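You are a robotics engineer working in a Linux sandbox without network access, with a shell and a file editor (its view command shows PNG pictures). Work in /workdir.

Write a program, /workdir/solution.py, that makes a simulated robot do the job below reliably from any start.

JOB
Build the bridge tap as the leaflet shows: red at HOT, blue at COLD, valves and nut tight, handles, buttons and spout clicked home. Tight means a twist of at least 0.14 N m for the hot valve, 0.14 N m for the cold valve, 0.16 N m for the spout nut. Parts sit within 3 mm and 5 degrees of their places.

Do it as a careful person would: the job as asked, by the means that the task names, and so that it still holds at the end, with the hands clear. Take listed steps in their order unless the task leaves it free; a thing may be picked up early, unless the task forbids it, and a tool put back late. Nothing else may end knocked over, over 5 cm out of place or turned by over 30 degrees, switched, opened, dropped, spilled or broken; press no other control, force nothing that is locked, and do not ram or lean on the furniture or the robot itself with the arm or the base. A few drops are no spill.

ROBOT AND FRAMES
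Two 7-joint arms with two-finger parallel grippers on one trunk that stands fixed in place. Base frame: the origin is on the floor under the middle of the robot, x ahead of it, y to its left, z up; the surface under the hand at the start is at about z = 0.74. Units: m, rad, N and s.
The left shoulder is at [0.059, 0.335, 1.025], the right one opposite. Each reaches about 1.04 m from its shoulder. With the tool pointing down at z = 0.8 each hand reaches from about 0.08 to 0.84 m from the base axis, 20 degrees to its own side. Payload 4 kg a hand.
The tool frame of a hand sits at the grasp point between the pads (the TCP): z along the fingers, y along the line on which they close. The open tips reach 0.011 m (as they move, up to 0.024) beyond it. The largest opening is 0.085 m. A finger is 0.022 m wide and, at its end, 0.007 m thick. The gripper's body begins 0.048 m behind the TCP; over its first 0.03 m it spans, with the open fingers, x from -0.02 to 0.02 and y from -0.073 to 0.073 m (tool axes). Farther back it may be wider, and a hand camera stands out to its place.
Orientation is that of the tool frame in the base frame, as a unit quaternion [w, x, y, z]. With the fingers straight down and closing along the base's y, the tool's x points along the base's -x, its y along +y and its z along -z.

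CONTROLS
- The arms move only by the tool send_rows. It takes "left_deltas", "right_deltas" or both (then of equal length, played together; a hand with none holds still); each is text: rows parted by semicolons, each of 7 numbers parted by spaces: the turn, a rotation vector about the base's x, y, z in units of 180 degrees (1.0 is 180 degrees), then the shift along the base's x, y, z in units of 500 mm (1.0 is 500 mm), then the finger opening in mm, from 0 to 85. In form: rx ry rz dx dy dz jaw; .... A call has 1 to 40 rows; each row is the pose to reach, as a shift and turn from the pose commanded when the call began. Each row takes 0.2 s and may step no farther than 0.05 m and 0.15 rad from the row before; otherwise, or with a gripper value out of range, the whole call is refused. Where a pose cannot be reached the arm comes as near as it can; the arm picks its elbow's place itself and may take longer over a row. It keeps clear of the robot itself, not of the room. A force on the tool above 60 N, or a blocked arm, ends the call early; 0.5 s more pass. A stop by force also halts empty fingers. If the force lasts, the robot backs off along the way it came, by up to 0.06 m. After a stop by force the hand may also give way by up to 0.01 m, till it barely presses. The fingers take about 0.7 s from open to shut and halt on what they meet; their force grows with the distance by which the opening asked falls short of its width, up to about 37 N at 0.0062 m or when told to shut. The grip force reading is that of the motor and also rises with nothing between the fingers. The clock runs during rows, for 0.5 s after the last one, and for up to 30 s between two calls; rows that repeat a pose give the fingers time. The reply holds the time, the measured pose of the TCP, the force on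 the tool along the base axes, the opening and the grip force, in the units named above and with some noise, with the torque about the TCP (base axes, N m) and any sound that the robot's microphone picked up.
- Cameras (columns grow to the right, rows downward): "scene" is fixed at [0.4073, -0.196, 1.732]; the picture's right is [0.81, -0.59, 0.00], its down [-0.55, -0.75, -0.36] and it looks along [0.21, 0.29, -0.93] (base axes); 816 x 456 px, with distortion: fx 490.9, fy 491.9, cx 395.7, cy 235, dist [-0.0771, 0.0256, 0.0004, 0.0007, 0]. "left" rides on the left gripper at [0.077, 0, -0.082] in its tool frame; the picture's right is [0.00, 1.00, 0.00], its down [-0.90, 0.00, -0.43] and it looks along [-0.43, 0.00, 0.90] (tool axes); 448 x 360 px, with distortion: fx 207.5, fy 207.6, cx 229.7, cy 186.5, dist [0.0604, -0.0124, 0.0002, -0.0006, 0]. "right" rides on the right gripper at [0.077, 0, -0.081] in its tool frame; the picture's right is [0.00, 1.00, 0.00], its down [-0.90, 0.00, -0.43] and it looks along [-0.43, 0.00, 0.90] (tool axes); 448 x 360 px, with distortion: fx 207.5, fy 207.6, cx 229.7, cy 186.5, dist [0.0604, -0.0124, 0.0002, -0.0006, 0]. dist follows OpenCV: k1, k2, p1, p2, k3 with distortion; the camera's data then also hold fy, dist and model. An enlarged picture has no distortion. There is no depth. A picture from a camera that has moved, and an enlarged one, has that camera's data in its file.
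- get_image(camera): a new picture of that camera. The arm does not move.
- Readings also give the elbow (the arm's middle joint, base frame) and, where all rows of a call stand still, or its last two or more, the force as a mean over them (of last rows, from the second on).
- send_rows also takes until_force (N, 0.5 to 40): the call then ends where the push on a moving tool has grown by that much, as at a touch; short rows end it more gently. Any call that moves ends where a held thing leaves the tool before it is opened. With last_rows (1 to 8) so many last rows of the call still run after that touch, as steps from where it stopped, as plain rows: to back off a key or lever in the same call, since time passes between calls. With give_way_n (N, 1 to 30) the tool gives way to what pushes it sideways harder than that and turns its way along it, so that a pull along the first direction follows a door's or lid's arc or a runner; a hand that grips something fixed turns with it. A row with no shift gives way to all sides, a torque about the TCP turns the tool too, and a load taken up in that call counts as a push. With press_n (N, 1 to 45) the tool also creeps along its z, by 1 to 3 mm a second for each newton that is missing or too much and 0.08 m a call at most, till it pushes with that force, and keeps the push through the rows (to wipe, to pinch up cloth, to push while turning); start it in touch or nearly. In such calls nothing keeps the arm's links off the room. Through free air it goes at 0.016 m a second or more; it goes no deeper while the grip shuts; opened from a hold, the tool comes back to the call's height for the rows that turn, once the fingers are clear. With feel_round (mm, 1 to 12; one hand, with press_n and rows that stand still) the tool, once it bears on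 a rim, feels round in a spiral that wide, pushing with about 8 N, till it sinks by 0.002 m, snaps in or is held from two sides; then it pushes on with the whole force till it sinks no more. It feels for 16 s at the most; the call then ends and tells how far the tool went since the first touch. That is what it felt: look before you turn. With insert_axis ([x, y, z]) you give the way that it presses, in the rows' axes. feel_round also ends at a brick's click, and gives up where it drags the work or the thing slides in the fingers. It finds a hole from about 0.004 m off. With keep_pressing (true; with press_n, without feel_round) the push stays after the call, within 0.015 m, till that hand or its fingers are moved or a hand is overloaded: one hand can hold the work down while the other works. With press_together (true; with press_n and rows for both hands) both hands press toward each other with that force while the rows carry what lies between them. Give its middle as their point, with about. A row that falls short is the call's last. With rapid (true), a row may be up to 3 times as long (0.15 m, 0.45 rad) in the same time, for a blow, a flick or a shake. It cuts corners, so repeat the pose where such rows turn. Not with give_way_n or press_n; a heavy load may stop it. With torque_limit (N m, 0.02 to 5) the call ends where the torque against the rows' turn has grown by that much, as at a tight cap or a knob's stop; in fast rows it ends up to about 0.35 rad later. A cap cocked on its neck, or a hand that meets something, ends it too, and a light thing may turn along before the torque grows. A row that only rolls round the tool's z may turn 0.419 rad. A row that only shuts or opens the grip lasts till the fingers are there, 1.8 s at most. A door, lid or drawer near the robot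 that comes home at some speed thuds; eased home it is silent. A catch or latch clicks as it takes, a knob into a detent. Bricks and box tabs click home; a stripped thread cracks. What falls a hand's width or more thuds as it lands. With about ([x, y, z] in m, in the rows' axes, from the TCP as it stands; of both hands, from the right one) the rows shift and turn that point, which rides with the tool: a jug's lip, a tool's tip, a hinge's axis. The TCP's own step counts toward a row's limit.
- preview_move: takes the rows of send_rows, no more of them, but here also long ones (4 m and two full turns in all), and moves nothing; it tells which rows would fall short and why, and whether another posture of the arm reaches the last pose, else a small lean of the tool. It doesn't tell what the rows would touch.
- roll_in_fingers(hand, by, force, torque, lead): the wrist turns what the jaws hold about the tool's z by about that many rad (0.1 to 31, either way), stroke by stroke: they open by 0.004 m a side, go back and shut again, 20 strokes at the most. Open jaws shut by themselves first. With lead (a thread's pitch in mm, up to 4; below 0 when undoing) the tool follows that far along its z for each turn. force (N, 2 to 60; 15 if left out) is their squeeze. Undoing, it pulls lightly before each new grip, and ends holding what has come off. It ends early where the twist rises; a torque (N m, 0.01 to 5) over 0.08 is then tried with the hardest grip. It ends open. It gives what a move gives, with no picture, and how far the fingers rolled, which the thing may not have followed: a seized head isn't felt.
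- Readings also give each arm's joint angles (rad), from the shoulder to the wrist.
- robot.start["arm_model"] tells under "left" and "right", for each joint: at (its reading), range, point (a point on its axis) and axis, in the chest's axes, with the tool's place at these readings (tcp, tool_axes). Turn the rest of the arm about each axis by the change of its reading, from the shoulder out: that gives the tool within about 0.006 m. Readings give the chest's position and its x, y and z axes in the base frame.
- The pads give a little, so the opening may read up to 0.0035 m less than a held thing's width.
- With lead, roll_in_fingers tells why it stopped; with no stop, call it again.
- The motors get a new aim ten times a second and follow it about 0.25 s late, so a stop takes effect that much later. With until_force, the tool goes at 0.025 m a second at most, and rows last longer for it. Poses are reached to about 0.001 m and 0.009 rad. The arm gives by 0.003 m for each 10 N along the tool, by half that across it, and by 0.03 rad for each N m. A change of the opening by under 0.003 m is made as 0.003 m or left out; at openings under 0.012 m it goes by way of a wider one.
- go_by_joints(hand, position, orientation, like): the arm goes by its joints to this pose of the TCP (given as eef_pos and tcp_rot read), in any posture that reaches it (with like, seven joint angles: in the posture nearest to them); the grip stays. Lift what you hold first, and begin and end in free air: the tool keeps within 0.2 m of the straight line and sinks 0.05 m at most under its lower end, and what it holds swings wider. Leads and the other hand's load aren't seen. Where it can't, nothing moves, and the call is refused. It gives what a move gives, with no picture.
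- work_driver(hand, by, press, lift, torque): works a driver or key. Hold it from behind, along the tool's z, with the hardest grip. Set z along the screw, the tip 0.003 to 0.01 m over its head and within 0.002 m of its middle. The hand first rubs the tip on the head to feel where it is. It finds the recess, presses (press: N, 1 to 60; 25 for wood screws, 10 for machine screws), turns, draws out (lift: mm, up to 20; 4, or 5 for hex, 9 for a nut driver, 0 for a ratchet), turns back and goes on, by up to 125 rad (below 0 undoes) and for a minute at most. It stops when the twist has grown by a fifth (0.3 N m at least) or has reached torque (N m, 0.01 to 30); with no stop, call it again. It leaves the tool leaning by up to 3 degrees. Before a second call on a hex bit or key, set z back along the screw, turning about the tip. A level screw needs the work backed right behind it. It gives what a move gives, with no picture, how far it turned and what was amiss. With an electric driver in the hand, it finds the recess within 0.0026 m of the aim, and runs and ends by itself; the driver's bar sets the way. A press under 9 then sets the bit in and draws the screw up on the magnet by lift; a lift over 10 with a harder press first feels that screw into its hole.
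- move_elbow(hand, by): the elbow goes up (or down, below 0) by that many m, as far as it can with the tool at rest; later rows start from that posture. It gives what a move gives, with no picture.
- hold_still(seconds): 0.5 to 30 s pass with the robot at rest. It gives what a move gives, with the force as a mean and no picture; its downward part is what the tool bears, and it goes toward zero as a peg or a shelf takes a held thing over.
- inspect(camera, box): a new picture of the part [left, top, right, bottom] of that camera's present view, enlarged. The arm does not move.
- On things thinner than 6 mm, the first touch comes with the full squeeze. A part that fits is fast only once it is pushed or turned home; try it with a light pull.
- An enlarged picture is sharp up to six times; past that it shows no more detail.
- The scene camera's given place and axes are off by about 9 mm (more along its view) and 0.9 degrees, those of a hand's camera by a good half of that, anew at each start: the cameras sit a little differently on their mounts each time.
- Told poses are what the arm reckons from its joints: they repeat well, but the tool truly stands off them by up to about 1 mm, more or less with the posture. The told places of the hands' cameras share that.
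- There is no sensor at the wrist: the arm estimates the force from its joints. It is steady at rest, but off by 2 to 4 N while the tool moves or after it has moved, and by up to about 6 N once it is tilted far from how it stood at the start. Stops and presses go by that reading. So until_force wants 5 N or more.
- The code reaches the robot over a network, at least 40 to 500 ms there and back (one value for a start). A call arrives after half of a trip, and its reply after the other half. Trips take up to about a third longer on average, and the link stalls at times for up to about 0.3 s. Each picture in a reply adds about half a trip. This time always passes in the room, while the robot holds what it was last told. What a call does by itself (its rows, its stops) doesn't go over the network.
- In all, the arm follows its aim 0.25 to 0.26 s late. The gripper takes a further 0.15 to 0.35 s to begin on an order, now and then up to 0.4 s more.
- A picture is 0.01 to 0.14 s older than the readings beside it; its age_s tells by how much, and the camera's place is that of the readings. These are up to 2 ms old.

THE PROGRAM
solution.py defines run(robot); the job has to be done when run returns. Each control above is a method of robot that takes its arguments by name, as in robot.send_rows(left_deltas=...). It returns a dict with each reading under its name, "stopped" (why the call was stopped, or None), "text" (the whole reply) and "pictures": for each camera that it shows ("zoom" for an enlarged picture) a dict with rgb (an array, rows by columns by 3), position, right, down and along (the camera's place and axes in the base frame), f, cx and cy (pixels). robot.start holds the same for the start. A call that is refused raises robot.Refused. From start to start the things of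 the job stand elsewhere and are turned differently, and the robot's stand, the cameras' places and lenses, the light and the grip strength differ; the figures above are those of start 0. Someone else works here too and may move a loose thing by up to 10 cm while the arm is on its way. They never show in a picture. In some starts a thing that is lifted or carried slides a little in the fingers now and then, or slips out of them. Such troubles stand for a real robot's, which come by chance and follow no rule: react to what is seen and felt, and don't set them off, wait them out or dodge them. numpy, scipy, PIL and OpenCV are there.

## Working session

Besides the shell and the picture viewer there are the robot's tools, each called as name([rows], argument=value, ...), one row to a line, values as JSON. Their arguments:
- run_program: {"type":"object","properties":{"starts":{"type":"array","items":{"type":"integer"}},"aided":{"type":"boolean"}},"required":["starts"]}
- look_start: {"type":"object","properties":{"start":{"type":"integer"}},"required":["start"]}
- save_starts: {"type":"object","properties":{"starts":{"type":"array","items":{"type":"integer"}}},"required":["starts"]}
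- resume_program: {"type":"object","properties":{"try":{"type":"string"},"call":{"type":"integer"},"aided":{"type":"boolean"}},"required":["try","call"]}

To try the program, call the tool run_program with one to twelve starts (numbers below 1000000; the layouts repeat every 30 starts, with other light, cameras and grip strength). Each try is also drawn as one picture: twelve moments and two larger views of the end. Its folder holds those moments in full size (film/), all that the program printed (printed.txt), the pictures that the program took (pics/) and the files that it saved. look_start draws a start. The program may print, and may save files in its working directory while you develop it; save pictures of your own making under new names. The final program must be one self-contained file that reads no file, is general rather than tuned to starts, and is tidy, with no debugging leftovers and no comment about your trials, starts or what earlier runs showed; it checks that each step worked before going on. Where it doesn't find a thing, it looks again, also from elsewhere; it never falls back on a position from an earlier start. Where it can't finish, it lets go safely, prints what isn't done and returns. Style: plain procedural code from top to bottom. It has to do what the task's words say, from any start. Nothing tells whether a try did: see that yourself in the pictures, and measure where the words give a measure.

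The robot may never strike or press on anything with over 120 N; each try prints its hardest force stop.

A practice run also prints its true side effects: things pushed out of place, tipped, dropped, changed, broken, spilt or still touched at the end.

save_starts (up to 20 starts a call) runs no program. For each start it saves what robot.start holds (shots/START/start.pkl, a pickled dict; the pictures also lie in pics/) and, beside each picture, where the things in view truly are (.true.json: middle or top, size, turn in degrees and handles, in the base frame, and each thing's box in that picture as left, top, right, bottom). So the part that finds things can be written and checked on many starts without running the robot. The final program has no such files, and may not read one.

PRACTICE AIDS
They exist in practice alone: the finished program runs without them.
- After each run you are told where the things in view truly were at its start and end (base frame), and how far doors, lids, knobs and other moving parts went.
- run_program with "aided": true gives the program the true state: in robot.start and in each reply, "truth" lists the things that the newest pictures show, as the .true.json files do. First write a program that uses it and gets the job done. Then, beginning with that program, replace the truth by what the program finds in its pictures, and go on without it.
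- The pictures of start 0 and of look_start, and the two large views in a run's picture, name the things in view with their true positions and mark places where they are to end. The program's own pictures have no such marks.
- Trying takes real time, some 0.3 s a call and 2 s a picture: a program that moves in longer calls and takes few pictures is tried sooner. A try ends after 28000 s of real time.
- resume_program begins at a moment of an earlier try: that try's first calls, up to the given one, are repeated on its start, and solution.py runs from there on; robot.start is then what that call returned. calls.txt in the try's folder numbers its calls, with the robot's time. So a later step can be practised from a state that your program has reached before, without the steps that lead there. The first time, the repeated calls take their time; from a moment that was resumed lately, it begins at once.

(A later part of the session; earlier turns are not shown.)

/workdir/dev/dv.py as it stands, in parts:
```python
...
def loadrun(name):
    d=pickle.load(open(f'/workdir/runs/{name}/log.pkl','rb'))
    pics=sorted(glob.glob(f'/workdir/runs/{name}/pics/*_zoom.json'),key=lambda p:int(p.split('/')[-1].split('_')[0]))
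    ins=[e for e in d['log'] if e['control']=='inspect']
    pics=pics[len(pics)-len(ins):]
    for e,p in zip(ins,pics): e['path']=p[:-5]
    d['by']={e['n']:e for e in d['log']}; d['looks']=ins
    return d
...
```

run_program(starts=[106,107,108,109,110,111,112,113,114,115,116,117], aided=true)

```text
start 106: the program ran to its end; ended at 880 s after 464 calls; force stops 0; side effects: none; picture: runs/024_start106/film.png
truly, at the start (base frame, m): valve shroud middle [0.595, 0.27, 0.763], turned -90.0 degrees; valve shroud middle [0.675, 0.27, 0.763], turned -90.0 degrees; bearing ring middle [0.755, 0.27, 0.755], turned -90.0 degrees; hot valve middle [0.66, 0.18, 0.783], turned -90.0 degrees; hot handle middle [0.595, -0.28, 0.764], turned -90.0 degrees; hot button middle [0.765, 0.18, 0.775], turned -90.0 degrees; cold valve middle [0.595, 0.18, 0.783], turned -90.0 degrees; cold handle middle [0.695, -0.28, 0.764], turned -70.0 degrees; cold button middle [0.715, 0.18, 0.775], turned -90.0 degrees; spout nut middle [0.57, -0.185, 0.759], turned -90.0 degrees; swivel spout middle [0.82, -0.074, 0.828], turned 180.0 degrees; tap body middle [0.665, 0.0, 0.792], turned -90.0 degrees
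truly, at the end (base frame, m): valve shroud middle [0.666, 0.075, 0.825], turned -70.0 degrees; valve shroud middle [0.666, -0.075, 0.825], turned -125.0 degrees; bearing ring middle [0.665, -0.001, 0.821], turned -120.0 degrees; hot valve middle [0.666, 0.075, 0.823], turned -104.0 degrees; hot handle middle [0.666, 0.075, 0.852], turned -88.0 degrees; hot button middle [0.666, 0.075, 0.867], turned -106.0 degrees; cold valve middle [0.665, -0.075, 0.823], turned -99.0 degrees; cold handle middle [0.665, -0.075, 0.852], turned -91.0 degrees; cold button middle [0.665, -0.075, 0.867], turned -133.0 degrees; spout nut middle [0.666, 0.0, 0.833], turned 55.0 degrees; swivel spout middle [0.611, 0.0, 0.889], turned -90.0 degrees
END #464 880s +++++++++++

start 107: the program ran to its end; ended at 743 s after 426 calls; force stops 0; side effects: none; picture: runs/024_start107/film.png
truly, at the start (base frame, m): valve shroud middle [0.595, 0.27, 0.763], turned -90.0 degrees; valve shroud middle [0.675, 0.27, 0.763], turned -90.0 degrees; bearing ring middle [0.755, 0.27, 0.755], turned -90.0 degrees; hot valve middle [0.66, 0.18, 0.783], turned -90.0 degrees; hot handle middle [0.595, -0.28, 0.764], turned -90.0 degrees; hot button middle [0.765, 0.18, 0.775], turned -90.0 degrees; cold valve middle [0.595, 0.18, 0.783], turned -90.0 degrees; cold handle middle [0.695, -0.28, 0.764], turned -70.0 degrees; cold button middle [0.715, 0.18, 0.775], turned -90.0 degrees; spout nut middle [0.57, -0.185, 0.759], turned -90.0 degrees; swivel spout middle [0.82, -0.074, 0.828], turned 180.0 degrees; tap body middle [0.665, 0.0, 0.792], turned -90.0 degrees; tap board middle [0.685, 0.0, 0.761], turned -90.0 degrees
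truly, at the end (base frame, m): valve shroud middle [0.665, -0.075, 0.825], turned -120.0 degrees; valve shroud middle [0.665, 0.074, 0.825], turned -120.0 degrees; bearing ring middle [0.664, 0.0, 0.821], turned -120.0 degrees; hot valve middle [0.665, 0.075, 0.823], turned -97.0 degrees; hot handle middle [0.665, 0.075, 0.852], turned -88.0 degrees; hot button middle [0.665, 0.075, 0.867], turned -106.0 degrees; cold valve middle [0.665, -0.075, 0.823], turned -89.0 degrees; cold handle middle [0.665, -0.075, 0.852], turned -89.0 degrees; cold button middle [0.665, -0.075, 0.867], turned -131.0 degrees; spout nut middle [0.665, 0.0, 0.833], turned -74.0 degrees; swivel spout middle [0.611, -0.001, 0.889], turned -90.0 degrees
END #426 743s +++++++++++

start 108: the program ran to its end; ended at 764 s after 399 calls; force stops 0; side effects: none; picture: runs/024_start108/film.png
truly, at the start (base frame, m): valve shroud middle [0.595, 0.27, 0.763], turned -90.0 degrees; valve shroud middle [0.675, 0.27, 0.763], turned -90.0 degrees; bearing ring middle [0.755, 0.27, 0.755], turned -90.0 degrees; hot valve middle [0.66, 0.18, 0.783], turned -90.0 degrees; hot handle middle [0.595, -0.28, 0.764], turned -90.0 degrees; hot button middle [0.765, 0.18, 0.775], turned -90.0 degrees; cold valve middle [0.595, 0.18, 0.783], turned -90.0 degrees; cold handle middle [0.695, -0.28, 0.764], turned -70.0 degrees; cold button middle [0.715, 0.18, 0.775], turned -90.0 degrees; spout nut middle [0.57, -0.185, 0.759], turned -90.0 degrees; swivel spout middle [0.82, -0.073, 0.828], turned 180.0 degrees; tap body middle [0.665, 0.0, 0.792], turned -90.0 degrees; tap board middle [0.685, 0.0, 0.761], turned -90.0 degrees
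truly, at the end (base frame, m): valve shroud middle [0.666, -0.075, 0.825], turned -120.0 degrees; valve shroud middle [0.665, 0.075, 0.825], turned -120.0 degrees; bearing ring middle [0.665, 0.0, 0.821], turned -120.0 degrees; hot valve middle [0.665, 0.075, 0.823], turned -91.0 degrees; hot handle middle [0.665, 0.075, 0.852], turned -90.0 degrees; hot button middle [0.665, 0.075, 0.867], turned -105.0 degrees; cold valve middle [0.665, -0.075, 0.823], turned -89.0 degrees; cold handle middle [0.665, -0.075, 0.852], turned -90.0 degrees; cold button middle [0.665, -0.075, 0.867], turned -134.0 degrees; spout nut middle [0.665, 0.0, 0.833], turned -75.0 degrees; swivel spout middle [0.611, 0.0, 0.889], turned -90.0 degrees
END #399 764s +++++++++++

start 109: the program ran to its end; ended at 856 s after 414 calls; force stops 0; side effects: none; picture: runs/024_start109/film.png
truly, at the start (base frame, m): valve shroud middle [0.595, 0.27, 0.763], turned -90.0 degrees; valve shroud middle [0.675, 0.27, 0.763], turned -90.0 degrees; bearing ring middle [0.755, 0.27, 0.755], turned -90.0 degrees; hot valve middle [0.66, 0.18, 0.783], turned -90.0 degrees; hot handle middle [0.595, -0.28, 0.764], turned -90.0 degrees; hot button middle [0.765, 0.18, 0.775], turned -90.0 degrees; cold valve middle [0.595, 0.18, 0.783], turned -90.0 degrees; cold handle middle [0.695, -0.28, 0.764], turned -70.0 degrees; cold button middle [0.715, 0.18, 0.775], turned -90.0 degrees; spout nut middle [0.57, -0.185, 0.759], turned -90.0 degrees; swivel spout middle [0.82, -0.074, 0.828], turned 180.0 degrees; tap body middle [0.665, 0.0, 0.792], turned -90.0 degrees; tap board middle [0.685, 0.0, 0.761], turned -90.0 degrees
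truly, at the end (base frame, m): valve shroud middle [0.665, -0.076, 0.825], turned -121.0 degrees; valve shroud middle [0.665, 0.074, 0.825], turned -120.0 degrees; bearing ring middle [0.665, -0.001, 0.821], turned -121.0 degrees; hot valve middle [0.666, 0.075, 0.823], turned -91.0 degrees; hot handle middle [0.666, 0.075, 0.852], turned -90.0 degrees; hot button middle [0.666, 0.075, 0.867], turned -111.0 degrees; cold valve middle [0.666, -0.075, 0.823], turned -103.0 degrees; cold handle middle [0.666, -0.075, 0.852], turned -91.0 degrees; cold button middle [0.666, -0.075, 0.867], turned -134.0 degrees; spout nut middle [0.666, 0.0, 0.833], turned -75.0 degrees; swivel spout middle [0.611, 0.0, 0.889], turned -90.0 degrees
END #414 856s +++++++++++

start 110: the program ran to its end; ended at 783 s after 443 calls; force stops 0; side effects: none; picture: runs/024_start110/film.png
truly, at the start (base frame, m): valve shroud middle [0.595, 0.27, 0.763], turned -90.0 degrees; valve shroud middle [0.675, 0.27, 0.763], turned -90.0 degrees; bearing ring middle [0.755, 0.27, 0.755], turned -90.0 degrees; hot valve middle [0.66, 0.18, 0.783], turned -90.0 degrees; hot handle middle [0.595, -0.28, 0.764], turned -90.0 degrees; hot button middle [0.765, 0.18, 0.775], turned -90.0 degrees; cold valve middle [0.595, 0.18, 0.783], turned -90.0 degrees; cold handle middle [0.695, -0.28, 0.764], turned -70.0 degrees; cold button middle [0.715, 0.18, 0.775], turned -90.0 degrees; spout nut middle [0.57, -0.185, 0.759], turned -90.0 degrees; swivel spout middle [0.82, -0.074, 0.828], turned 180.0 degrees; tap body middle [0.665, 0.0, 0.792], turned -90.0 degrees; tap board middle [0.685, 0.0, 0.761], turned -90.0 degrees
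truly, at the end (base frame, m): valve shroud middle [0.665, -0.076, 0.825], turned -105.0 degrees; valve shroud middle [0.665, 0.074, 0.825], turned -106.0 degrees; bearing ring middle [0.665, -0.001, 0.821], turned -126.0 degrees; hot valve middle [0.666, 0.074, 0.823], turned -89.0 degrees; hot handle middle [0.666, 0.074, 0.852], turned -88.0 degrees; hot button middle [0.666, 0.074, 0.867], turned -93.0 degrees; cold valve middle [0.666, -0.076, 0.823], turned -100.0 degrees; cold handle middle [0.666, -0.076, 0.852], turned -90.0 degrees; cold button middle [0.666, -0.076, 0.867], turned -135.0 degrees; spout nut middle [0.666, -0.001, 0.833], turned -73.0 degrees; swivel spout middle [0.611, -0.001, 0.889], turned -90.0 degrees
END #443 783s +++++++++++

start 111: the program ran to its end; ended at 833 s after 411 calls; force stops 0; side effects: none; picture: runs/024_start111/film.png
truly, at the start (base frame, m): valve shroud middle [0.595, 0.27, 0.763], turned -90.0 degrees; valve shroud middle [0.675, 0.27, 0.763], turned -90.0 degrees; bearing ring middle [0.755, 0.27, 0.755], turned -90.0 degrees; hot valve middle [0.66, 0.18, 0.783], turned -90.0 degrees; hot handle middle [0.595, -0.28, 0.764], turned -90.0 degrees; hot button middle [0.765, 0.18, 0.775], turned -90.0 degrees; cold valve middle [0.595, 0.18, 0.783], turned -90.0 degrees; cold handle middle [0.695, -0.28, 0.764], turned -70.0 degrees; cold button middle [0.715, 0.18, 0.775], turned -90.0 degrees; spout nut middle [0.57, -0.185, 0.759], turned -90.0 degrees; swivel spout middle [0.82, -0.074, 0.828], turned 180.0 degrees; tap body middle [0.665, 0.0, 0.792], turned -90.0 degrees; tap board middle [0.685, 0.0, 0.761], turned -90.0 degrees
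truly, at the end (base frame, m): valve shroud middle [0.666, -0.076, 0.825], turned -120.0 degrees; valve shroud middle [0.666, 0.075, 0.825], turned -120.0 degrees; bearing ring middle [0.665, 0.0, 0.821], turned -120.0 degrees; hot valve middle [0.666, 0.075, 0.823], turned -90.0 degrees; hot handle middle [0.666, 0.075, 0.852], turned -90.0 degrees; hot button middle [0.666, 0.075, 0.867], turned -105.0 degrees; cold valve middle [0.666, -0.075, 0.823], turned -104.0 degrees; cold handle middle [0.666, -0.075, 0.852], turned -90.0 degrees; cold button middle [0.666, -0.075, 0.867], turned -132.0 degrees; spout nut middle [0.666, 0.0, 0.833], turned -74.0 degrees; swivel spout middle [0.611, 0.0, 0.889], turned -90.0 degrees
END #411 833s +++++++++++

start 112: the program ran to its end; ended at 809 s after 429 calls; force stops 0; side effects: none; picture: runs/024_start112/film.png
truly, at the start (base frame, m): valve shroud middle [0.595, 0.27, 0.763], turned -90.0 degrees; valve shroud middle [0.675, 0.27, 0.763], turned -90.0 degrees; bearing ring middle [0.755, 0.27, 0.755], turned -90.0 degrees; hot valve middle [0.66, 0.18, 0.783], turned -90.0 degrees; hot handle middle [0.595, -0.28, 0.764], turned -90.0 degrees; hot button middle [0.765, 0.18, 0.775], turned -90.0 degrees; cold valve middle [0.595, 0.18, 0.783], turned -90.0 degrees; cold handle middle [0.695, -0.28, 0.764], turned -70.0 degrees; cold button middle [0.715, 0.18, 0.775], turned -90.0 degrees; spout nut middle [0.57, -0.185, 0.759], turned -90.0 degrees; swivel spout middle [0.82, -0.074, 0.828], turned 180.0 degrees; tap body middle [0.665, 0.0, 0.792], turned -90.0 degrees; tap board middle [0.685, 0.0, 0.761], turned -90.0 degrees
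truly, at the end (base frame, m): valve shroud middle [0.666, -0.076, 0.825], turned -127.0 degrees; valve shroud middle [0.665, 0.074, 0.825], turned -121.0 degrees; bearing ring middle [0.665, -0.001, 0.821], turned -121.0 degrees; hot valve middle [0.665, 0.075, 0.823], turned -88.0 degrees; hot handle middle [0.665, 0.075, 0.852], turned -90.0 degrees; hot button middle [0.665, 0.075, 0.867], turned -106.0 degrees; cold valve middle [0.665, -0.075, 0.823], turned -105.0 degrees; cold handle middle [0.665, -0.075, 0.852], turned -89.0 degrees; cold button middle [0.665, -0.075, 0.867], turned -137.0 degrees; spout nut middle [0.665, 0.0, 0.833], turned -75.0 degrees; swivel spout middle [0.611, 0.0, 0.889], turned -90.0 degrees
END #429 809s +++++++++++

start 113: the program ran to its end; ended at 861 s after 476 calls; force stops 0; side effects: none; picture: runs/024_start113/film.png
truly, at the start (base frame, m): valve shroud middle [0.595, 0.27, 0.763], turned -90.0 degrees; valve shroud middle [0.675, 0.27, 0.763], turned -90.0 degrees; bearing ring middle [0.755, 0.27, 0.755], turned -90.0 degrees; hot valve middle [0.66, 0.18, 0.783], turned -90.0 degrees; hot handle middle [0.595, -0.28, 0.764], turned -90.0 degrees; hot button middle [0.765, 0.18, 0.775], turned -90.0 degrees; cold valve middle [0.595, 0.18, 0.783], turned -90.0 degrees; cold handle middle [0.695, -0.28, 0.764], turned -70.0 degrees; cold button middle [0.715, 0.18, 0.775], turned -90.0 degrees; spout nut middle [0.57, -0.185, 0.759], turned -90.0 degrees; swivel spout middle [0.82, -0.074, 0.828], turned 180.0 degrees; tap body middle [0.665, 0.0, 0.792], turned -90.0 degrees; tap board middle [0.685, 0.0, 0.761], turned -90.0 degrees
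truly, at the end (base frame, m): valve shroud middle [0.667, -0.075, 0.825], turned -114.0 degrees; valve shroud middle [0.666, 0.075, 0.825], turned -120.0 degrees; bearing ring middle [0.666, 0.0, 0.821], turned -150.0 degrees; hot valve middle [0.666, 0.075, 0.823], turned -104.0 degrees; hot handle middle [0.666, 0.075, 0.852], turned -90.0 degrees; hot button middle [0.666, 0.075, 0.867], turned -110.0 degrees; cold valve middle [0.666, -0.075, 0.823], turned -104.0 degrees; cold handle middle [0.666, -0.075, 0.852], turned -90.0 degrees; cold button middle [0.666, -0.075, 0.867], turned -133.0 degrees; spout nut middle [0.666, 0.0, 0.833], turned -57.0 degrees; swivel spout middle [0.612, 0.0, 0.889], turned -90.0 degrees
END #476 861s +++++++++++

start 114: the program ran to its end; ended at 1185 s after 513 calls; force stops 0; side effects: none; picture: runs/024_start114/film.png
truly, at the start (base frame, m): valve shroud middle [0.595, 0.27, 0.763], turned -90.0 degrees; valve shroud middle [0.675, 0.27, 0.763], turned -90.0 degrees; bearing ring middle [0.755, 0.27, 0.755], turned -90.0 degrees; hot valve middle [0.66, 0.18, 0.783], turned -90.0 degrees; hot handle middle [0.595, -0.28, 0.764], turned -90.0 degrees; hot button middle [0.765, 0.18, 0.775], turned -90.0 degrees; cold valve middle [0.595, 0.18, 0.783], turned -90.0 degrees; cold handle middle [0.695, -0.28, 0.764], turned -70.0 degrees; cold button middle [0.715, 0.18, 0.775], turned -90.0 degrees; spout nut middle [0.57, -0.185, 0.759], turned -90.0 degrees; swivel spout middle [0.82, -0.074, 0.828], turned 180.0 degrees; tap body middle [0.665, 0.0, 0.792], turned -90.0 degrees
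truly, at the end (base frame, m): valve shroud middle [0.666, -0.075, 0.825], turned -120.0 degrees; valve shroud middle [0.666, 0.075, 0.825], turned -120.0 degrees; bearing ring middle [0.666, 0.0, 0.821], turned -120.0 degrees; hot valve middle [0.666, 0.075, 0.823], turned -89.0 degrees; hot handle middle [0.666, 0.075, 0.852], turned -90.0 degrees; hot button middle [0.666, 0.075, 0.867], turned -105.0 degrees; cold valve middle [0.666, -0.075, 0.823], turned -103.0 degrees; cold handle middle [0.666, -0.075, 0.852], turned -90.0 degrees; cold button middle [0.666, -0.075, 0.867], turned -92.0 degrees; spout nut middle [0.666, 0.0, 0.833], turned -74.0 degrees; swivel spout middle [0.612, 0.0, 0.889], turned -90.0 degrees
END #513 1185s +++++++++++

start 115: the program ran to its end; ended at 859 s after 411 calls; force stops 0; side effects: none; picture: runs/024_start115/film.png
truly, at the start (base frame, m): valve shroud middle [0.595, 0.27, 0.763], turned -90.0 degrees; valve shroud middle [0.675, 0.27, 0.763], turned -90.0 degrees; bearing ring middle [0.755, 0.27, 0.755], turned -90.0 degrees; hot valve middle [0.66, 0.18, 0.783], turned -90.0 degrees; hot handle middle [0.595, -0.28, 0.764], turned -90.0 degrees; hot button middle [0.765, 0.18, 0.775], turned -90.0 degrees; cold valve middle [0.595, 0.18, 0.783], turned -90.0 degrees; cold handle middle [0.695, -0.28, 0.764], turned -70.0 degrees; cold button middle [0.715, 0.18, 0.775], turned -90.0 degrees; spout nut middle [0.57, -0.185, 0.759], turned -90.0 degrees; swivel spout middle [0.82, -0.074, 0.828], turned 180.0 degrees; tap body middle [0.665, 0.0, 0.792], turned -90.0 degrees; tap board middle [0.685, 0.0, 0.761], turned -90.0 degrees
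truly, at the end (base frame, m): valve shroud middle [0.665, -0.076, 0.825], turned 115.0 degrees; valve shroud middle [0.665, 0.075, 0.825], turned -120.0 degrees; bearing ring middle [0.665, 0.0, 0.821], turned -120.0 degrees; hot valve middle [0.665, 0.075, 0.823], turned -103.0 degrees; hot handle middle [0.665, 0.075, 0.852], turned -90.0 degrees; hot button middle [0.665, 0.075, 0.867], turned -105.0 degrees; cold valve middle [0.666, -0.075, 0.823], turned -104.0 degrees; cold handle middle [0.666, -0.075, 0.852], turned -89.0 degrees; cold button middle [0.666, -0.075, 0.867], turned -135.0 degrees; spout nut middle [0.665, 0.0, 0.833], turned -73.0 degrees; swivel spout middle [0.611, 0.0, 0.889], turned -90.0 degrees
END #411 859s +++++++++++

start 116: the program ran to its end; ended at 879 s after 474 calls; force stops 0; side effects: none; picture: runs/024_start116/film.png
truly, at the start (base frame, m): valve shroud middle [0.595, 0.27, 0.763], turned -90.0 degrees; valve shroud middle [0.675, 0.27, 0.763], turned -90.0 degrees; bearing ring middle [0.755, 0.27, 0.755], turned -90.0 degrees; hot valve middle [0.66, 0.18, 0.783], turned -90.0 degrees; hot handle middle [0.595, -0.28, 0.764], turned -90.0 degrees; hot button middle [0.765, 0.18, 0.775], turned -90.0 degrees; cold valve middle [0.595, 0.18, 0.783], turned -90.0 degrees; cold handle middle [0.695, -0.28, 0.764], turned -70.0 degrees; cold button middle [0.715, 0.18, 0.775], turned -90.0 degrees; spout nut middle [0.57, -0.185, 0.759], turned -90.0 degrees; swivel spout middle [0.82, -0.074, 0.828], turned 180.0 degrees; tap body middle [0.665, 0.0, 0.792], turned -90.0 degrees; tap board middle [0.685, 0.0, 0.761], turned -90.0 degrees
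truly, at the end (base frame, m): valve shroud middle [0.665, -0.076, 0.825], turned -121.0 degrees; valve shroud middle [0.666, 0.074, 0.825], turned -124.0 degrees; bearing ring middle [0.665, -0.001, 0.821], turned -121.0 degrees; hot valve middle [0.666, 0.075, 0.823], turned -105.0 degrees; hot handle middle [0.666, 0.075, 0.852], turned -91.0 degrees; hot button middle [0.666, 0.075, 0.867], turned -108.0 degrees; cold valve middle [0.665, -0.075, 0.823], turned -105.0 degrees; cold handle middle [0.665, -0.075, 0.852], turned -92.0 degrees; cold button middle [0.665, -0.075, 0.867], turned 114.0 degrees; spout nut middle [0.666, 0.0, 0.833], turned -74.0 degrees; swivel spout middle [0.611, -0.001, 0.889], turned -89.0 degrees
END #474 879s +++++++++++

start 117: the program ran to its end; ended at 2268 s after 770 calls; force stops 0; side effects: none; picture: runs/024_start117/film.png
truly, at the start (base frame, m): valve shroud middle [0.595, 0.27, 0.763], turned -90.0 degrees; valve shroud middle [0.675, 0.27, 0.763], turned -90.0 degrees; bearing ring middle [0.755, 0.27, 0.755], turned -90.0 degrees; hot valve middle [0.66, 0.18, 0.783], turned -90.0 degrees; hot handle middle [0.595, -0.28, 0.764], turned -90.0 degrees; hot button middle [0.765, 0.18, 0.775], turned -90.0 degrees; cold valve middle [0.595, 0.18, 0.783], turned -90.0 degrees; cold handle middle [0.695, -0.28, 0.764], turned -70.0 degrees; cold button middle [0.715, 0.18, 0.775], turned -90.0 degrees; spout nut middle [0.57, -0.185, 0.759], turned -90.0 degrees; swivel spout middle [0.82, -0.074, 0.828], turned 180.0 degrees; tap body middle [0.665, 0.0, 0.792], turned -90.0 degrees; tap board middle [0.685, 0.0, 0.761], turned -90.0 degrees
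truly, at the end (base frame, m): valve shroud middle [0.666, -0.075, 0.825], turned -120.0 degrees; valve shroud middle [0.665, 0.075, 0.825], turned -113.0 degrees; bearing ring middle [0.665, 0.0, 0.821], turned -127.0 degrees; hot valve middle [0.665, 0.075, 0.823], turned -105.0 degrees; hot handle middle [0.665, 0.075, 0.852], turned -89.0 degrees; hot button middle [0.765, 0.18, 0.775], turned -90.0 degrees; cold valve middle [0.665, -0.075, 0.823], turned -105.0 degrees; cold handle middle [0.665, -0.075, 0.852], turned -91.0 degrees; cold button middle [0.772, -0.154, 0.759], turned -82.0 degrees; spout nut middle [0.665, 0.0, 0.833], turned -73.0 degrees; swivel spout middle [0.821, -0.073, 0.828], turned 179.0 degrees
Not done: the cold button is not fitted.
Not done: the hot button is not fitted.
Not done: the spout is not fitted.
END #770 2268s ++++++++---
```

```bash
cd /workdir; python3 dev/tr.py 024_start117 8 6000; echo; python3 dev/tr.py 024_start114 all 1500; grep -c LOST runs/024_start*/trace.txt; grep -h SLID runs/024_start*/trace.txt
```

```text
117 8 button blue: P(l l0.12 c0.12 t0.12 w0.49) look#365.99T[.715 .18 .775 t0] held.85 site.59 held.87 p8(111.0) placed.60 p15() p25() p35() p45() placed.61 placed.37 LOST#395:sight_placed b.24 no b.27 no b.43 b.37 no b.42 b.40 no b.31 no b.39 b.34 no b.48 b.34 no b.44 b.40 no b.36 no b.51 b.39 FOUND#463 P(r l1.50 c1.00 t0.01 w-0.43) look#465.34T[.772 -.154 .759 t180] LOST#465:take b.46 b.34 no b.51 b.41 FOUND#485 b.26 no b.43 b.33 no b.54 b.38 FOUND#505 P- PINCH- LOST#505:lay_better b.45 b.37 no b.51 b.37 FOUND#525 b.40 b.38 no b.32 no b.47 b.47 no P- PINCH- LOST#545:lay_better b.44 b.39 no b.43 b.37 no b.43 b.43 no b.25 no b.44 b.36 no b.43 b.38 no b.43 b.35 no b.53 FOUND#609 P- PINCH- LOST#609:lay_better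 b.44 b.40 no b.23 no b.23 no b.34 no b.40 b.42 no b.44 b.39 no b.28 no b.34 no b.40 b.41 no b.34 no b.36 no b.48 b.31 no b.45 b.36 no b.46 b.39 no b.40 b.38 no

114 0 valve red: P(l l0.00 c0.00 t0.00 w-0.01) look#69.83T[.66 .18 .783 t0] held.82 site.70 held.86 p8(49.9) placed.91 screwed placed.87
114 1 valve blue: P(l l0.12 c0.12 t0.12 w0.02) look#115.76T[.595 .18 .783 t0] held.75 site.56 held.83 p8(49.7) placed.92 screwed placed.88
114 2 shroud blue: P(l l0.12 c0.12 t0.12 w0.12) look#163.93T[.595 .27 .763 t0] held.91 site.84 held.85 p8(62.6) placed.90
114 3 shroud red: P(l l0.00 c0.00 t0.00 w0.10) look#187.90T[.675 .27 .763 t0] held.91 site.84 held.89 p8(62.7) placed.90
114 4 ring None: P(l l0.00 c0.00 t0.00 w0.09) look#208.88T[.755 .27 .755 t0] held.83 site.70 held.83 p8(66.3) placed.93
114 5 nut None: P(r l0.00 c0.00 t0.00 w-0.03) look#229.97T[.57 -.185 .759 t0] held.94 site.58 held.96 p8(79.8) placed.81 !#254 screw_home, screw_home fingers rolled: 6.999 screwed placed.85
114 6 handle blue: P(r l0.00 c0.00 t0.00 w0.02) look#265.76T[.695 -.28 .764 t0] held.75 site.70 held.81 p8(100.5) !#276 bring, set_in stopped: stopped in row 5 (right hand): it sank and bear p8(88.9) placed.69 Psq(r l0.00 c0.00 t0.00 w0.08) placed.71 p15() p25() !#295 press, press heard: snap p35() placed.73
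114 7 handle red: P(r l0.12 c0.12 t0.12 w0.40) look#305.80T[.595 -.28 .764 t0] held.87 site.83 held.85 p8(88.8) placed.63 p15() p25() !#327 press, press heard: snap p35() placed.65
114 8 button blue: P(l l0.18 c0.18 t0.18 w0.49) look#337.97T[.715 .18 .775 t0] held.88 site.54 held.88 p8(111.4) placed.59 placed.39 LOST#355:sight_placed b.44 b.41 no b.26 no b.87 FOUND#375 P(r l0.80 c-0.72 t0.77 w-0.56) look#377.90T[.676 -.214 .762 t90] held.00 held.00 held.00 LOST#404:put_down find_tap.76 b.71 b.84 FOUND#426 P(r l1.10 c0.89 t0.47 w2.58) look#428.97T[.676 -.214 .762 t90] held.83 site.50 p8(111.5) placed.93 p15() !#451 press, press heard: snap p25() placed.96
114 9 button red: P(l l0.06 c0.06 t0.06 w-0.05) look#461.94T[.765 .18 .775 t0] held.81 site.64 held.86 p8(110.6) placed.79 p15() !#480 press, press heard: snap p25() placed.87
114 10 spout None: P(r l0.80 c0.72 t0.83 w-0.00) look#490.72T[.821 -.074 .828 t2] held.75 SLID [-0.2 0.4 1.5] [ 3.9 -0.8 -3.7] site.77 p8(61.6) p15(61.5) p25(61.4) !#505 press, press heard: snap p35(60.4) placed.88
runs/024_start106/trace.txt:3
runs/024_start107/trace.txt:0
runs/024_start108/trace.txt:0
runs/024_start109/trace.txt:0
runs/024_start110/trace.txt:1
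runs/024_start111/trace.txt:1
runs/024_start112/trace.txt:0
runs/024_start113/trace.txt:3
runs/024_start114/trace.txt:2
runs/024_start115/trace.txt:1
runs/024_start116/trace.txt:1
runs/024_start117/trace.txt:6
   SLID [ 1.4  0.2 -2.1] [ 0.6 -0.4 -0.3]
   SLID [1.8 0.1 1.4] [-0.1 -2.7 -0. ]
   SLID [-2.4 -0.  -0.4] [-1.1  1.  -0. ]
   SLID [2.1 0.3 0.4] [ 0.4  0.  -0.8]
   SLID [-0.1 -0.8 -2. ] [ 2.4 -1.5 -2.2]
   SLID [ 0.3 -1.  -2. ] [-0.3 -0.1 -0. ]
   SLID [-1.1 -0.9 -1.7] [ 1.5 -2.5 -2. ]
   SLID [-0.2  0.4  1.5] [ 3.9 -0.8 -3.7]
   SLID [ 0.7 -0.4 -0.7] [ 6.5 -1.4 -6.3]
   SLID [ 1.6 -0.8 -1.1] [-0.2 -2.3 -0.3]
   SLID [-0.  -1.3 -3.1] [ 0.9  0.1 -0.8]
   SLID [-0.4 -1.3 -0.3] [-2.3  0.1  0.4]
```

```bash
cd /workdir; grep -n -A22 "PART 8" runs/024_start114/trace.txt | cut -c1-230; grep -n -A22 "PART 8" runs/024_start117/trace.txt | cut -c1-230; for s in 106 110 111 113 115 116; do echo $s; python3 dev/tr.py 024_start$s all 900 | grep LOST; done
```

```text
108:PART 8 button blue #331 794s
109-  plan proper_grips delivery_cost [0.018 0.024 0.036] ('left', 'lean 0.18 cam 0.18 tilt 0.18 twist 0.49') cpu 0.3
110-  close_look   #337 806s button q 0.97 [715.3 179.  767. ] tilt 0>0 yaw -0.0 | [0.715, 0.18, 0.775] 0.767 y-90.0 t0
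111-  sight_held1  #342 815s button q 0.88 [625.8 -53.5 889.1] tilt 0>-0 yaw -44.8 | [0.627, -0.053, 0.898] 0.89 y-134.0 t0
112-  sight_site   #343 815s site   q 0.54 [664.9 -75.9 751. ] tilt 0>0 yaw 0.6 | [0.665, 0.0, 0.792] 0.751 y-90.0 t0
113-  sight_held1  #345 818s button q 0.88 [665.2 -76.1 873.6] tilt 0>0 yaw -44.8 | [0.666, -0.076, 0.882] 0.874 y-134.0 t1
114-  press 8 foot ['111.4'] #347 823s left [0.6649, -0.0748, 0.8971] F [-1.9, 0.9, 7.1] w 0.0216
115-   ! #349 826s ['bring', 'let_go'] {'heard': 'thud'}
116-  sight_placed #353 835s button q 0.59 [667.1 -74.9 863.7] tilt 1>0 yaw 0.3 | [0.676, -0.214, 0.762] 0.747 y70.0 t90
117-  sight_placed #355 838s button q 0.39 [663.3 -79.5 861.7] tilt 1>-129 yaw 0.3 | [0.676, -0.214, 0.762] 0.747 y70.0 t90
118-  LOST #355 838s button [ 0.665 -0.076  0.869] ['sight_placed'] [0.0851, 0.0848]
119-  CHANGES #359 846s [[0.722, 0.19], [0.753, 0.158], [0.652, 0.156], [0.591, 0.157], [0.284, 0.234], [0.285, 0.099], [0.659, -0.066], [0.313, 0.066], [0.836, -0.157], [0.807, -0.156], [0.552, -0.128], [0.519, -0.14], [0.671, -0
120-  CHANGES #359 846s [[0.753, 0.262], [0.671, 0.258], [0.591, 0.244], [0.67, 0.208], [0.72, 0.179], [0.601, 0.206], [0.67, 0.167], [0.699, 0.144], [0.598, 0.179], [0.681, 0.123], [0.682, 0.082], [0.685, 0.052], [0.7, 0.005], [0
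121-  best_pose    #363 853s button q 0.44 [662.3 -52.  777.9] tilt 90>175 yaw -5.1 | [0.676, -0.214, 0.762] 0.747 y70.0 t90
122-  best_pose    #367 879s button q 0.41 [654.4 -42.7 778.1] tilt 89>-0 yaw -0.3 | [0.676, -0.214, 0.762] 0.747 y70.0 t90
123-  LOCATE #367 879s button [ 0.659 -0.066  0.763] none cpu 27
124-  best_pose    #371 894s button q 0.26 [ 510.5 -144.5  755.4] tilt 107>0 yaw 180.0 | [0.676, -0.214, 0.762] 0.747 y70.0 t90
125-  LOCATE #371 894s button [ 0.552 -0.128  0.763] none cpu 5
126-  best_pose    #375 906s button q 0.87 [ 683.6 -217.3  762.4] tilt 90>160 yaw 159.7 | [0.676, -0.214, 0.762] 0.747 y70.0 t90
127-  LOCATE #375 906s button [ 0.671 -0.228  0.763] found cpu 4
128-  plan proper_grips delivery_cost [0.018 0.024 0.036] ('right', 'lean 0.80 cam -0.72 tilt 0.77 twist -0.56') cpu 0.2
129-  close_look   #377 914s button q 0.90 [ 683.  -217.1  762.4] tilt 90>160 yaw 159.4 | [0.676, -0.214, 0.762] 0.747 y70.0 t90
130-  sight_held4  #387 934s button q 0.00 [665.1 -75.7 880.9] tilt 0>-0 yaw -59.7 | [0.665, -0.076, 0.888] 0.88 y172.0 t1
116:PART 8 button blue #359 738s
117-  plan proper_grips delivery_cost [0.018 0.024 0.036] ('left', 'lean 0.12 cam 0.12 tilt 0.12 twist 0.49') cpu 0.3
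118-  close_look   #365 747s button q 0.99 [714.6 180.4 767.3] tilt 0>0 yaw -0.0 | [0.715, 0.18, 0.775] 0.767 y-90.0 t0
119-  sight_held1  #370 756s button q 0.85 [624.8 -52.1 889.9] tilt 0>0 yaw -45.0 | [0.626, -0.053, 0.898] 0.89 y-135.0 t0
120-  sight_site   #371 756s site   q 0.59 [664.4 -74.7 751.3] tilt 0>0 yaw 0.2 | [0.665, 0.0, 0.792] 0.751 y-90.0 t0
121-  sight_held1  #373 758s button q 0.87 [665.1 -75.1 873.4] tilt 0>-0 yaw -45.0 | [0.666, -0.076, 0.882] 0.874 y-135.0 t0
122-  press 8 foot ['111.0'] #375 762s left [0.6644, -0.0752, 0.8962] F [-2.0, 1.2, 8.2] w 0.0216
123-  sight_placed #381 773s button q 0.60 [665.  -72.9 863.6] tilt 0>-0 yaw -0.1 | [0.772, -0.154, 0.759] 0.751 y-82.0 t180
124-  press 15 foot [] #384 779s right [0.6646, -0.0729, 0.8881] F [-5.3, -0.3, 13.3] w 0.0
125-  press 25 foot [] #385 781s right [0.6646, -0.0728, 0.8881] F [-9.0, -2.0, 24.8] w 0.0
126-  press 35 foot [] #386 783s right [0.6647, -0.0728, 0.8881] F [-12.5, -4.0, 35.1] w 0.0
127-  press 45 foot [] #387 784s right [0.6647, -0.0728, 0.888] F [-15.8, -5.5, 45.2] w 0.0
128-  sight_placed #393 792s button q 0.61 [665.3 -72.6 863.4] tilt 0>-0 yaw -0.1 | [0.772, -0.154, 0.759] 0.751 y-82.0 t180
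129-  sight_placed #395 795s button q 0.37 [660.9 -76.6 862.4] tilt 1>-128 yaw -0.1 | [0.772, -0.154, 0.759] 0.751 y-82.0 t180
130-  LOST #395 795s button [ 0.665 -0.073  0.867] ['sight_placed'] [0.0851, 0.0851]
131-  CHANGES #399 802s [[0.719, 0.181], [0.655, 0.18], [0.679, 0.16], [0.843, -0.002], [0.867, -0.027], [0.603, 0.188], [0.686, 0.118], [0.883, -0.048], [0.709, 0.095], [0.588, 0.179], [0.87, -0.061], [0.685, 0.08], [0.729, 0.037
132-  CHANGES #399 802s [[0.753, 0.269], [0.754, 0.243], [0.678, 0.262], [0.678, 0.238], [0.717, 0.182], [0.598, 0.265], [0.667, 0.191], [0.601, 0.237], [0.696, 0.157], [0.866, -0.025], [0.686, 0.121], [0.607, 0.185], [0.592, 0.19
133-  best_pose    #403 808s button q 0.24 [643.3 -71.3 771.4] tilt 33>-53 yaw -55.5 | [0.772, -0.154, 0.759] 0.751 y-82.0 t180
134-  LOCATE #403 808s button [ 0.655 -0.087  0.763] none cpu 16
135-  best_pose    #407 828s button q 0.27 [664.9 -86.8 770.4] tilt 16>32 yaw 51.3 | [0.772, -0.154, 0.759] 0.751 y-82.0 t180
136-  LOCATE #407 828s button [ 0.685 -0.091  0.763] none cpu 17
137-  best_pose    #411 849s button q 0.43 [668.1 -36.5 769.6] tilt 74>177 yaw -180.0 | [0.772, -0.154, 0.759] 0.751 y-82.0 t180
138-  best_pose    #415 874s button q 0.37 [652.9 -29.8 756.4] tilt 88>1 yaw 0.7 | [0.772, -0.154, 0.759] 0.751 y-82.0 t180
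106
106 1 valve blue: P(l l0.12 c0.12 t0.12 w0.02) look#116.73T[.595 .18 .783 t0] !#119 bring, lift stopped: stopped in row 3 (left hand): the held thing left !#123 bring, put_down stopped: "stopped in row 3 (left hand): the force on t LOST#123:put_down find_tap.74 b.80 FOUND#139 P(r l0.12 c0.12 t0.12 w0.02) look#142.79T[.595 .179 .783 t0] held.78 site.59 held.79 p8(49.7) placed.93 !#162 screw_home, screw_home fingers rolled: 6.999 !#163 screw_home, screw_home fingers rolled: 6.999 !#164 screw_home, screw_home fingers rolled: 6.999 screwed placed.94
106 3 shroud red: P(l l0.00 c0.00 t0.00 w0.12) look#197.02T[.656 .244 .763 t0] LOST#197:take b.80 FOUND#205 P(l l0.00 c0.00 t0.01 w-0.89) look#207.80T[.678 .235 .763 t0] held.91 site.84 held.90 p8(62.7) placed.93
106 5 nut None: P(r l0.00 c0.00 t0.00 w-0.02) look#249.85T[.57 -.185 .759 t0] !#253 line_up, travel stopped: stopped in row 9 (right hand): the held thing LOST#253:bring b.69 b.85 FOUND#265 P(l l0.00 c0.00 t0.01 w-2.16) look#269.82T[.61 -.074 .771 t0] held.89 site.54 held.89 p8(79.5) placed.79 screwed placed.75
110
110 2 shroud blue: P(l l0.12 c0.12 t0.12 w0.12) look#163.03T[.55 .234 .763 t0] LOST#163:take b.72 FOUND#171 P(l l0.12 c0.12 t0.11 w-0.13) look#173.92T[.55 .234 .763 t0] held.88 site.86 held.88 p8(62.7) placed.93
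111
111 6 handle blue: P(r l0.00 c0.00 t0.00 w0.02) look#262.02T[.595 -.28 .764 t0] LOST#262:take b.65 b.69 FOUND#274 P(r l0.00 c0.00 t0.01 w0.05) look#276.74T[.769 -.293 .764 t0] held.78 site.70 held.77 p8(88.6) placed.72 p15() !#295 press, press heard: snap p25() placed.79
113
113 4 ring None: P(l l0.00 c0.00 t0.00 w0.09) look#210.91T[.755 .27 .755 t0] LOST#214:bring b.86 FOUND#222 P(l l0.00 c0.00 t0.02 w0.10) look#224.91T[.753 .265 .755 t0] held.85 site.71 held.84 p8(66.1) placed.93
113 5 nut None: P(r l0.00 c0.00 t0.00 w-0.02) look#246.88T[.57 -.185 .759 t0] !#250 line_up, travel stopped: stopped in row 9 (right hand): the held thing LOST#251:bring b.87 FOUND#259 P(r l0.24 c0.24 t0.24 w-0.30) look#261.91T[.612 -.073 .771 t0] held.87 site.65 held.86 p8(79.6) placed.82 screwed placed.80
113 7 handle red: P(r l0.12 c0.12 t0.12 w0.40) look#348.74T[.595 -.28 .764 t0] LOST#352:bring b.73 FOUND#360 P(r l0.12 c0.12 t0.12 w0.27) look#362.74T[.606 -.211 .764 t0] held.83 site.82 held.86 p8(88.7) placed.63 p15() p25() p35() !#384 press, press heard: snap p45() placed.63
115
115 2 shroud blue: P(l l0.12 c0.12 t0.12 w0.12) look#155.90T[.595 .27 .763 t0] !#159 line_up, travel stopped: stopped in row 11 (left hand): the held thing LOST#160:bring b.94 FOUND#168 P(r l0.00 c0.00 t0.00 w2.26) look#172.95T[.615 .058 .775 t0] held.90 site.70 held.89 p8(63.1) placed.84
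116
116 8 button blue: P(l l0.12 c0.12 t0.12 w0.50) look#350.97T[.715 .18 .775 t0] held.90 site.64 held.90 p8(111.4) placed.57 placed.41 LOST#368:sight_placed b.42 b.34 no b.84 FOUND#384 P(r l0.90 c0.78 t0.28 w2.15) look#386.96T[.71 -.113 .772 t42] held.57 SLID [ 1.6 -0.8 -1.1] [-0.2 -2.3 -0.3] site.54 p8(110.1) placed.91 p15() !#411 press, press heard: snap p25() placed.94
```

```bash
cd /workdir; for r in runs/022_start* runs/024_start*; do f=$r/trace.txt; [ -f $f ] || f=$r/printed.txt; echo -n "$(basename $r): "; awk '/^PART 8/,/^PART 10/' $f | grep -E "plan|press 8|sight_placed|thud" | sed -E "s/.*\('(left|right)', 'lean ([0-9.]+).*/\1 \2/; s/.*foot \['([0-9.]+)'\].*F (\[[^]]*\]).*/foot \1 \2/; s/.*q ([0-9.]+) \[[^]]* ([0-9.]+) *\].*/q\1 z\2/; s/.*thud.*/THUD/" | head -9 | tr '\n' ' '; echo; done
```

```text
022_start30: left 0.12 foot 111.3 [-3.1, 2.5, 8.0] q0.84 z860.9 q0.89 z859.4 left 0.06 foot 107.1 [-2.9, 3.6, 7.6] q0.88 z859.4 
022_start31: left 0.12 foot 111.5 [-1.3, 1.8, 8.0] q0.87 z860.1 q0.89 z858.6 left 0.06 foot 107.9 [-1.9, 1.9, 7.2] q0.84 z860.1 q0.87 z858.6 
022_start32: left 0.12 foot 111.1 [-3.6, 3.1, 7.3] q0.89 z860.1 q0.91 z858.6 left 0.06 foot 107.6 [-2.7, 2.6, 8.0] q0.72 z860.1 q0.85 z857.6 
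022_start33: left 0.12 foot 111.3 [-0.7, 1.5, 7.5] q0.80 z860.4 q0.90 z858.9 left 0.06 foot 110.6 [-2.2, 2.0, 8.0] q0.90 z858.9 
022_start34: left 0.12 foot 108.2 [-1.3, 5.5, 7.0] q0.96 z860.5 q0.93 z859. left 0.06 foot 111.3 [-1.3, 4.3, 7.5] q0.76 z860.5 q0.87 z859. 
022_start35: left 0.12 foot 108.6 [-2.9, 1.2, 8.2] q0.89 z860.3 q0.92 z858.8 left 0.06 foot 111.5 [-0.1, 1.3, 7.8] q0.90 z860.3 q0.94 z858.8 
022_start36: left 0.12 foot 111.2 [-2.5, 2.3, 7.7] q0.83 z860.5 q0.86 z859. left 0.06 foot 111.0 [-1.9, -0.7, 7.0] q0.80 z860.5 q0.88 z859. 
022_start37: left 0.12 foot 107.3 [-1.6, 1.4, 7.4] q0.87 z859.9 q0.93 z858.4 left 0.06 foot 106.2 [-1.0, 1.6, 6.7] q0.75 z858.4 
022_start38: left 0.12 foot 108.2 [-1.8, 3.1, 8.5] q0.86 z859.6 q0.88 z859.8 left 0.06 foot 111.2 [-3.5, 1.6, 7.4] q0.89 z861.3 q0.81 z859.8 
022_start39: left 0.12 foot 111.8 [-1.5, 1.8, 7.1] q0.93 z860.8 q0.92 z859.3 left 0.06 foot 107.9 [-2.9, 0.7, 7.9] q0.86 z860.8 q0.92 z859.3 
022_start40: left 0.12 foot 107.9 [-1.2, -0.3, 7.2] q0.85 z859.4 q0.84 z859.3 left 0.06 foot 107.6 [-0.5, -0.5, 8.3] q0.90 z859. q0.79 z859.3 
022_start41: left 0.18 foot 108.3 [-2.8, 2.1, 7.2] q0.84 z861.7 q0.93 z860.2 left 0.06 foot 111.3 [-3.3, 2.7, 7.5] q0.87 z861.7 q0.91 z860.2 
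024_start106: left 0.12 foot 111.3 [-2.7, 3.1, 7.3] q0.89 z860.5 q0.88 z859. left 0.06 foot 110.6 [-3.5, 1.6, 7.9] q0.85 z860.5 q0.89 z859. 
024_start107: left 0.12 foot 111.1 [0.1, 6.6, 7.6] q0.90 z860.4 q0.90 z858.9 left 0.06 foot 110.8 [-1.7, 2.3, 7.1] q0.76 z860.4 q0.92 z858.9 
024_start108: left 0.12 foot 111.7 [-0.6, 3.0, 7.5] q0.90 z860.4 q0.92 z858.9 left 0.06 foot 108.1 [-3.5, 2.1, 7.9] q0.88 z860.4 q0.85 z858.9 
024_start109: left 0.12 foot 111.3 [-3.7, 0.4, 7.4] q0.90 z860.5 q0.94 z859. left 0.06 foot 111.0 [-4.2, -0.4, 7.3] q0.86 z860.5 q0.90 z859. 
024_start110: left 0.12 foot 111.6 [-2.0, 3.0, 8.4] q0.90 z860.3 q0.90 z858.8 left 0.06 foot 110.9 [-2.3, 3.2, 8.3] q0.87 z860.3 q0.89 z858.8 
024_start111: left 0.12 foot 110.9 [-3.8, 1.3, 8.0] q0.92 z860.5 q0.92 z859. left 0.06 foot 106.9 [-0.8, -0.2, 7.8] q0.87 z859. 
024_start112: left 0.12 foot 107.8 [-1.8, 3.5, 8.2] q0.86 z859.9 q0.92 z858.4 left 0.06 foot 111.2 [-3.5, 1.6, 7.2] q0.81 z859.9 q0.94 z858.4 
024_start113: left 0.12 foot 110.5 [-2.3, 0.8, 6.9] q0.92 z860.9 q0.95 z859.4 left 0.06 foot 110.4 [-1.7, 0.8, 8.0] q0.81 z860.9 q0.85 z859.4 
024_start114: left 0.18 foot 111.4 [-1.9, 0.9, 7.1] THUD q0.59 z863.7 q0.39 z861.7   LOST #355 838s button [ 0.665 -0.076  0.869] ['sight_placed'] [0.0851, 0.0848] right 0.80 right 1.10 foot 111.5 [1.2, -1.5, 8.5] 
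024_start115: left 0.12 foot 107.1 [-2.6, 0.3, 6.5] q0.89 z858.7 left 0.06 foot 108.2 [-4.2, -0.2, 8.5] q0.89 z860.2 q0.94 z858.7 
024_start116: left 0.12 foot 111.4 [-2.3, 3.3, 7.2] THUD q0.57 z863.9 q0.41 z862.   LOST #368 664s button [ 0.664 -0.076  0.868] ['sight_placed'] [0.0853, 0.0853] right 0.90 foot 110.1 [-1.3, -0.4, 7.8] q0.91 z860.2 
024_start117: left 0.12 foot 111.0 [-2.0, 1.2, 8.2] q0.60 z863.6 q0.61 z863.4 q0.37 z862.4   LOST #395 795s button [ 0.665 -0.073  0.867] ['sight_placed'] [0.0851, 0.0851] right 1.50   plan proper_grips delivery_cost None None cpu 0.3   plan any_grips None None None cpu 10.6 
```

```bash
cd /workdir; cat > /tmp/a.py <<'E'
exec(open('/workdir/dev/dv.py').read())
for run,a,b in (('024_start114',344,351),('024_start117',372,379),('024_start116',358,365)):
    d=loadrun(run)
    print(run)
    for n in range(a,b):
        e=d['by'][n]; r=e['reply']
        arg={k:(v[-75:] if isinstance(v,str) else v) for k,v in e['arguments'].items()}
        print(n,e['tag'][-3:],arg,r.get('left_eef_pos'),r.get('left_force'),r.get('left_grip_width'),r.get('heard'),r.get('stopped'))
E
python3 /tmp/a.py
```

```text
024_start114
344 ['line_up', 'go', 'send'] {'left_deltas': '.000000; -0.003083 -0.000024 0.000252 0.077993 -0.044778 -0.032398 0.000000'} [0.6648, -0.0747, 0.9083] [-1.0, -0.4, 1.2] 0.0216 None None
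345 ['own_view', 'look', 'look'] {'camera': 'left', 'box': [158, 172, 303, 288]} None None None None None
346 ['go_exactly', 'go', 'send'] {'left_deltas': '.000000; 0.001733 -0.000048 0.000095 -0.000272 -0.000087 -0.010498 0.000000'} [0.6649, -0.0744, 0.9026] [-0.9, -0.9, 0.7] 0.0216 None None
347 ['press', 'nudge', 'send'] {'left_deltas': '00 0.000000; 0.000000 0.000000 0.000000 0.000000 0.000000 0.000000 0.000000', 'press_n': 8, 'insert_axis': [0, 0, -1]} [0.6649, -0.0748, 0.8971] [-1.9, 0.9, 7.1] 0.0216 None None
348 ['unload', 'nudge', 'send'] {'left_deltas': '70 0.000000; 0.000000 0.000000 0.000000 0.000000 0.000000 0.009940 0.000000'} [0.6648, -0.0747, 0.8969] [-0.1, -0.1, 1.0] 0.0216 None None
349 ['let_go', 'nudge', 'send'] {'left_deltas': '0.000000 0.000000 0.000000 0.000000 0.000000 0.000000 36.000000'} [0.6647, -0.0747, 0.8969] [0.2, -0.6, 1.0] 0.0364 thud None
350 ['let_go', 'go', 'send'] {'left_deltas': '36.000000; 0.000000 0.000000 0.000000 -0.007502 0.004702 0.049224 36.000000'} [0.6615, -0.072, 0.9213] [-1.5, -0.2, 0.0] 0.0364 None None
024_start117
372 ['line_up', 'go', 'send'] {'left_deltas': '.000000; 0.001134 -0.001532 -0.000100 0.078336 -0.045712 -0.033337 0.000000'} [0.6649, -0.0755, 0.9073] [0.4, -0.8, 1.1] 0.0216 None None
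373 ['own_view', 'look', 'look'] {'camera': 'left', 'box': [156, 173, 302, 290]} None None None None None
374 ['go_exactly', 'go', 'send'] {'left_deltas': '.000000; -0.000508 0.000520 -0.000098 -0.000339 0.000284 -0.009949 0.000000'} [0.6639, -0.075, 0.9018] [0.7, 0.1, 0.4] 0.0216 None None
375 ['press', 'nudge', 'send'] {'left_deltas': '00 0.000000; 0.000000 0.000000 0.000000 0.000000 0.000000 0.000000 0.000000', 'press_n': 8, 'insert_axis': [0, 0, -1]} [0.6644, -0.0752, 0.8962] [-2.0, 1.2, 8.2] 0.0216 None None
376 ['unload', 'nudge', 'send'] {'left_deltas': '40 0.000000; 0.000000 0.000000 0.000000 0.000000 0.000000 0.011480 0.000000'} [0.6644, -0.0752, 0.8962] [0.4, -0.4, 1.9] 0.0216 None None
377 ['let_go', 'nudge', 'send'] {'left_deltas': '0.000000 0.000000 0.000000 0.000000 0.000000 0.000000 36.000000'} [0.6643, -0.0753, 0.895] [0.8, -0.1, 0.7] 0.0364 None None
378 ['let_go', 'go', 'send'] {'left_deltas': '36.000000; 0.000000 0.000000 0.000000 -0.005647 0.003165 0.050246 36.000000'} [0.6612, -0.0735, 0.92] [0.5, 0.1, 0.2] 0.0364 None None
024_start116
358 ['own_view', 'look', 'look'] {'camera': 'left', 'box': [156, 171, 302, 288]} None None None None None
359 ['go_exactly', 'go', 'send'] {'left_deltas': '.000000; -0.000128 -0.000051 -0.000375 0.000035 0.000146 -0.010060 0.000000'} [0.6626, -0.0761, 0.902] [0.1, 0.2, 0.2] 0.0217 None None
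360 ['press', 'nudge', 'send'] {'left_deltas': '00 0.000000; 0.000000 0.000000 0.000000 0.000000 0.000000 0.000000 0.000000', 'press_n': 8, 'insert_axis': [0, 0, -1]} [0.6633, -0.0763, 0.8962] [-2.3, 3.3, 7.2] 0.0217 None None
361 ['unload', 'nudge', 'send'] {'left_deltas': '40 0.000000; 0.000000 0.000000 0.000000 0.000000 0.000000 0.010080 0.000000'} [0.6633, -0.0763, 0.8962] [-0.2, 1.8, 2.1] 0.0217 None None
362 ['let_go', 'nudge', 'send'] {'left_deltas': '0.000000 0.000000 0.000000 0.000000 0.000000 0.000000 36.000000'} [0.6632, -0.0761, 0.8949] [-0.9, 0.8, 0.4] 0.0363 thud None
363 ['let_go', 'go', 'send'] {'left_deltas': '36.000000; 0.000000 0.000000 0.000000 -0.005249 0.003594 0.049710 36.000000'} [0.6602, -0.0743, 0.9202] [-0.5, -0.1, 0.6] 0.0363 None None
364 ['travel', 'go', 'send'] {'left_deltas': '.000000; -0.011705 -0.054795 0.168114 -0.366284 0.985335 0.168089 85.000000'} [0.4772, 0.4185, 1.0037] [-0.4, -0.1, -0.5] 0.0853 None None
```

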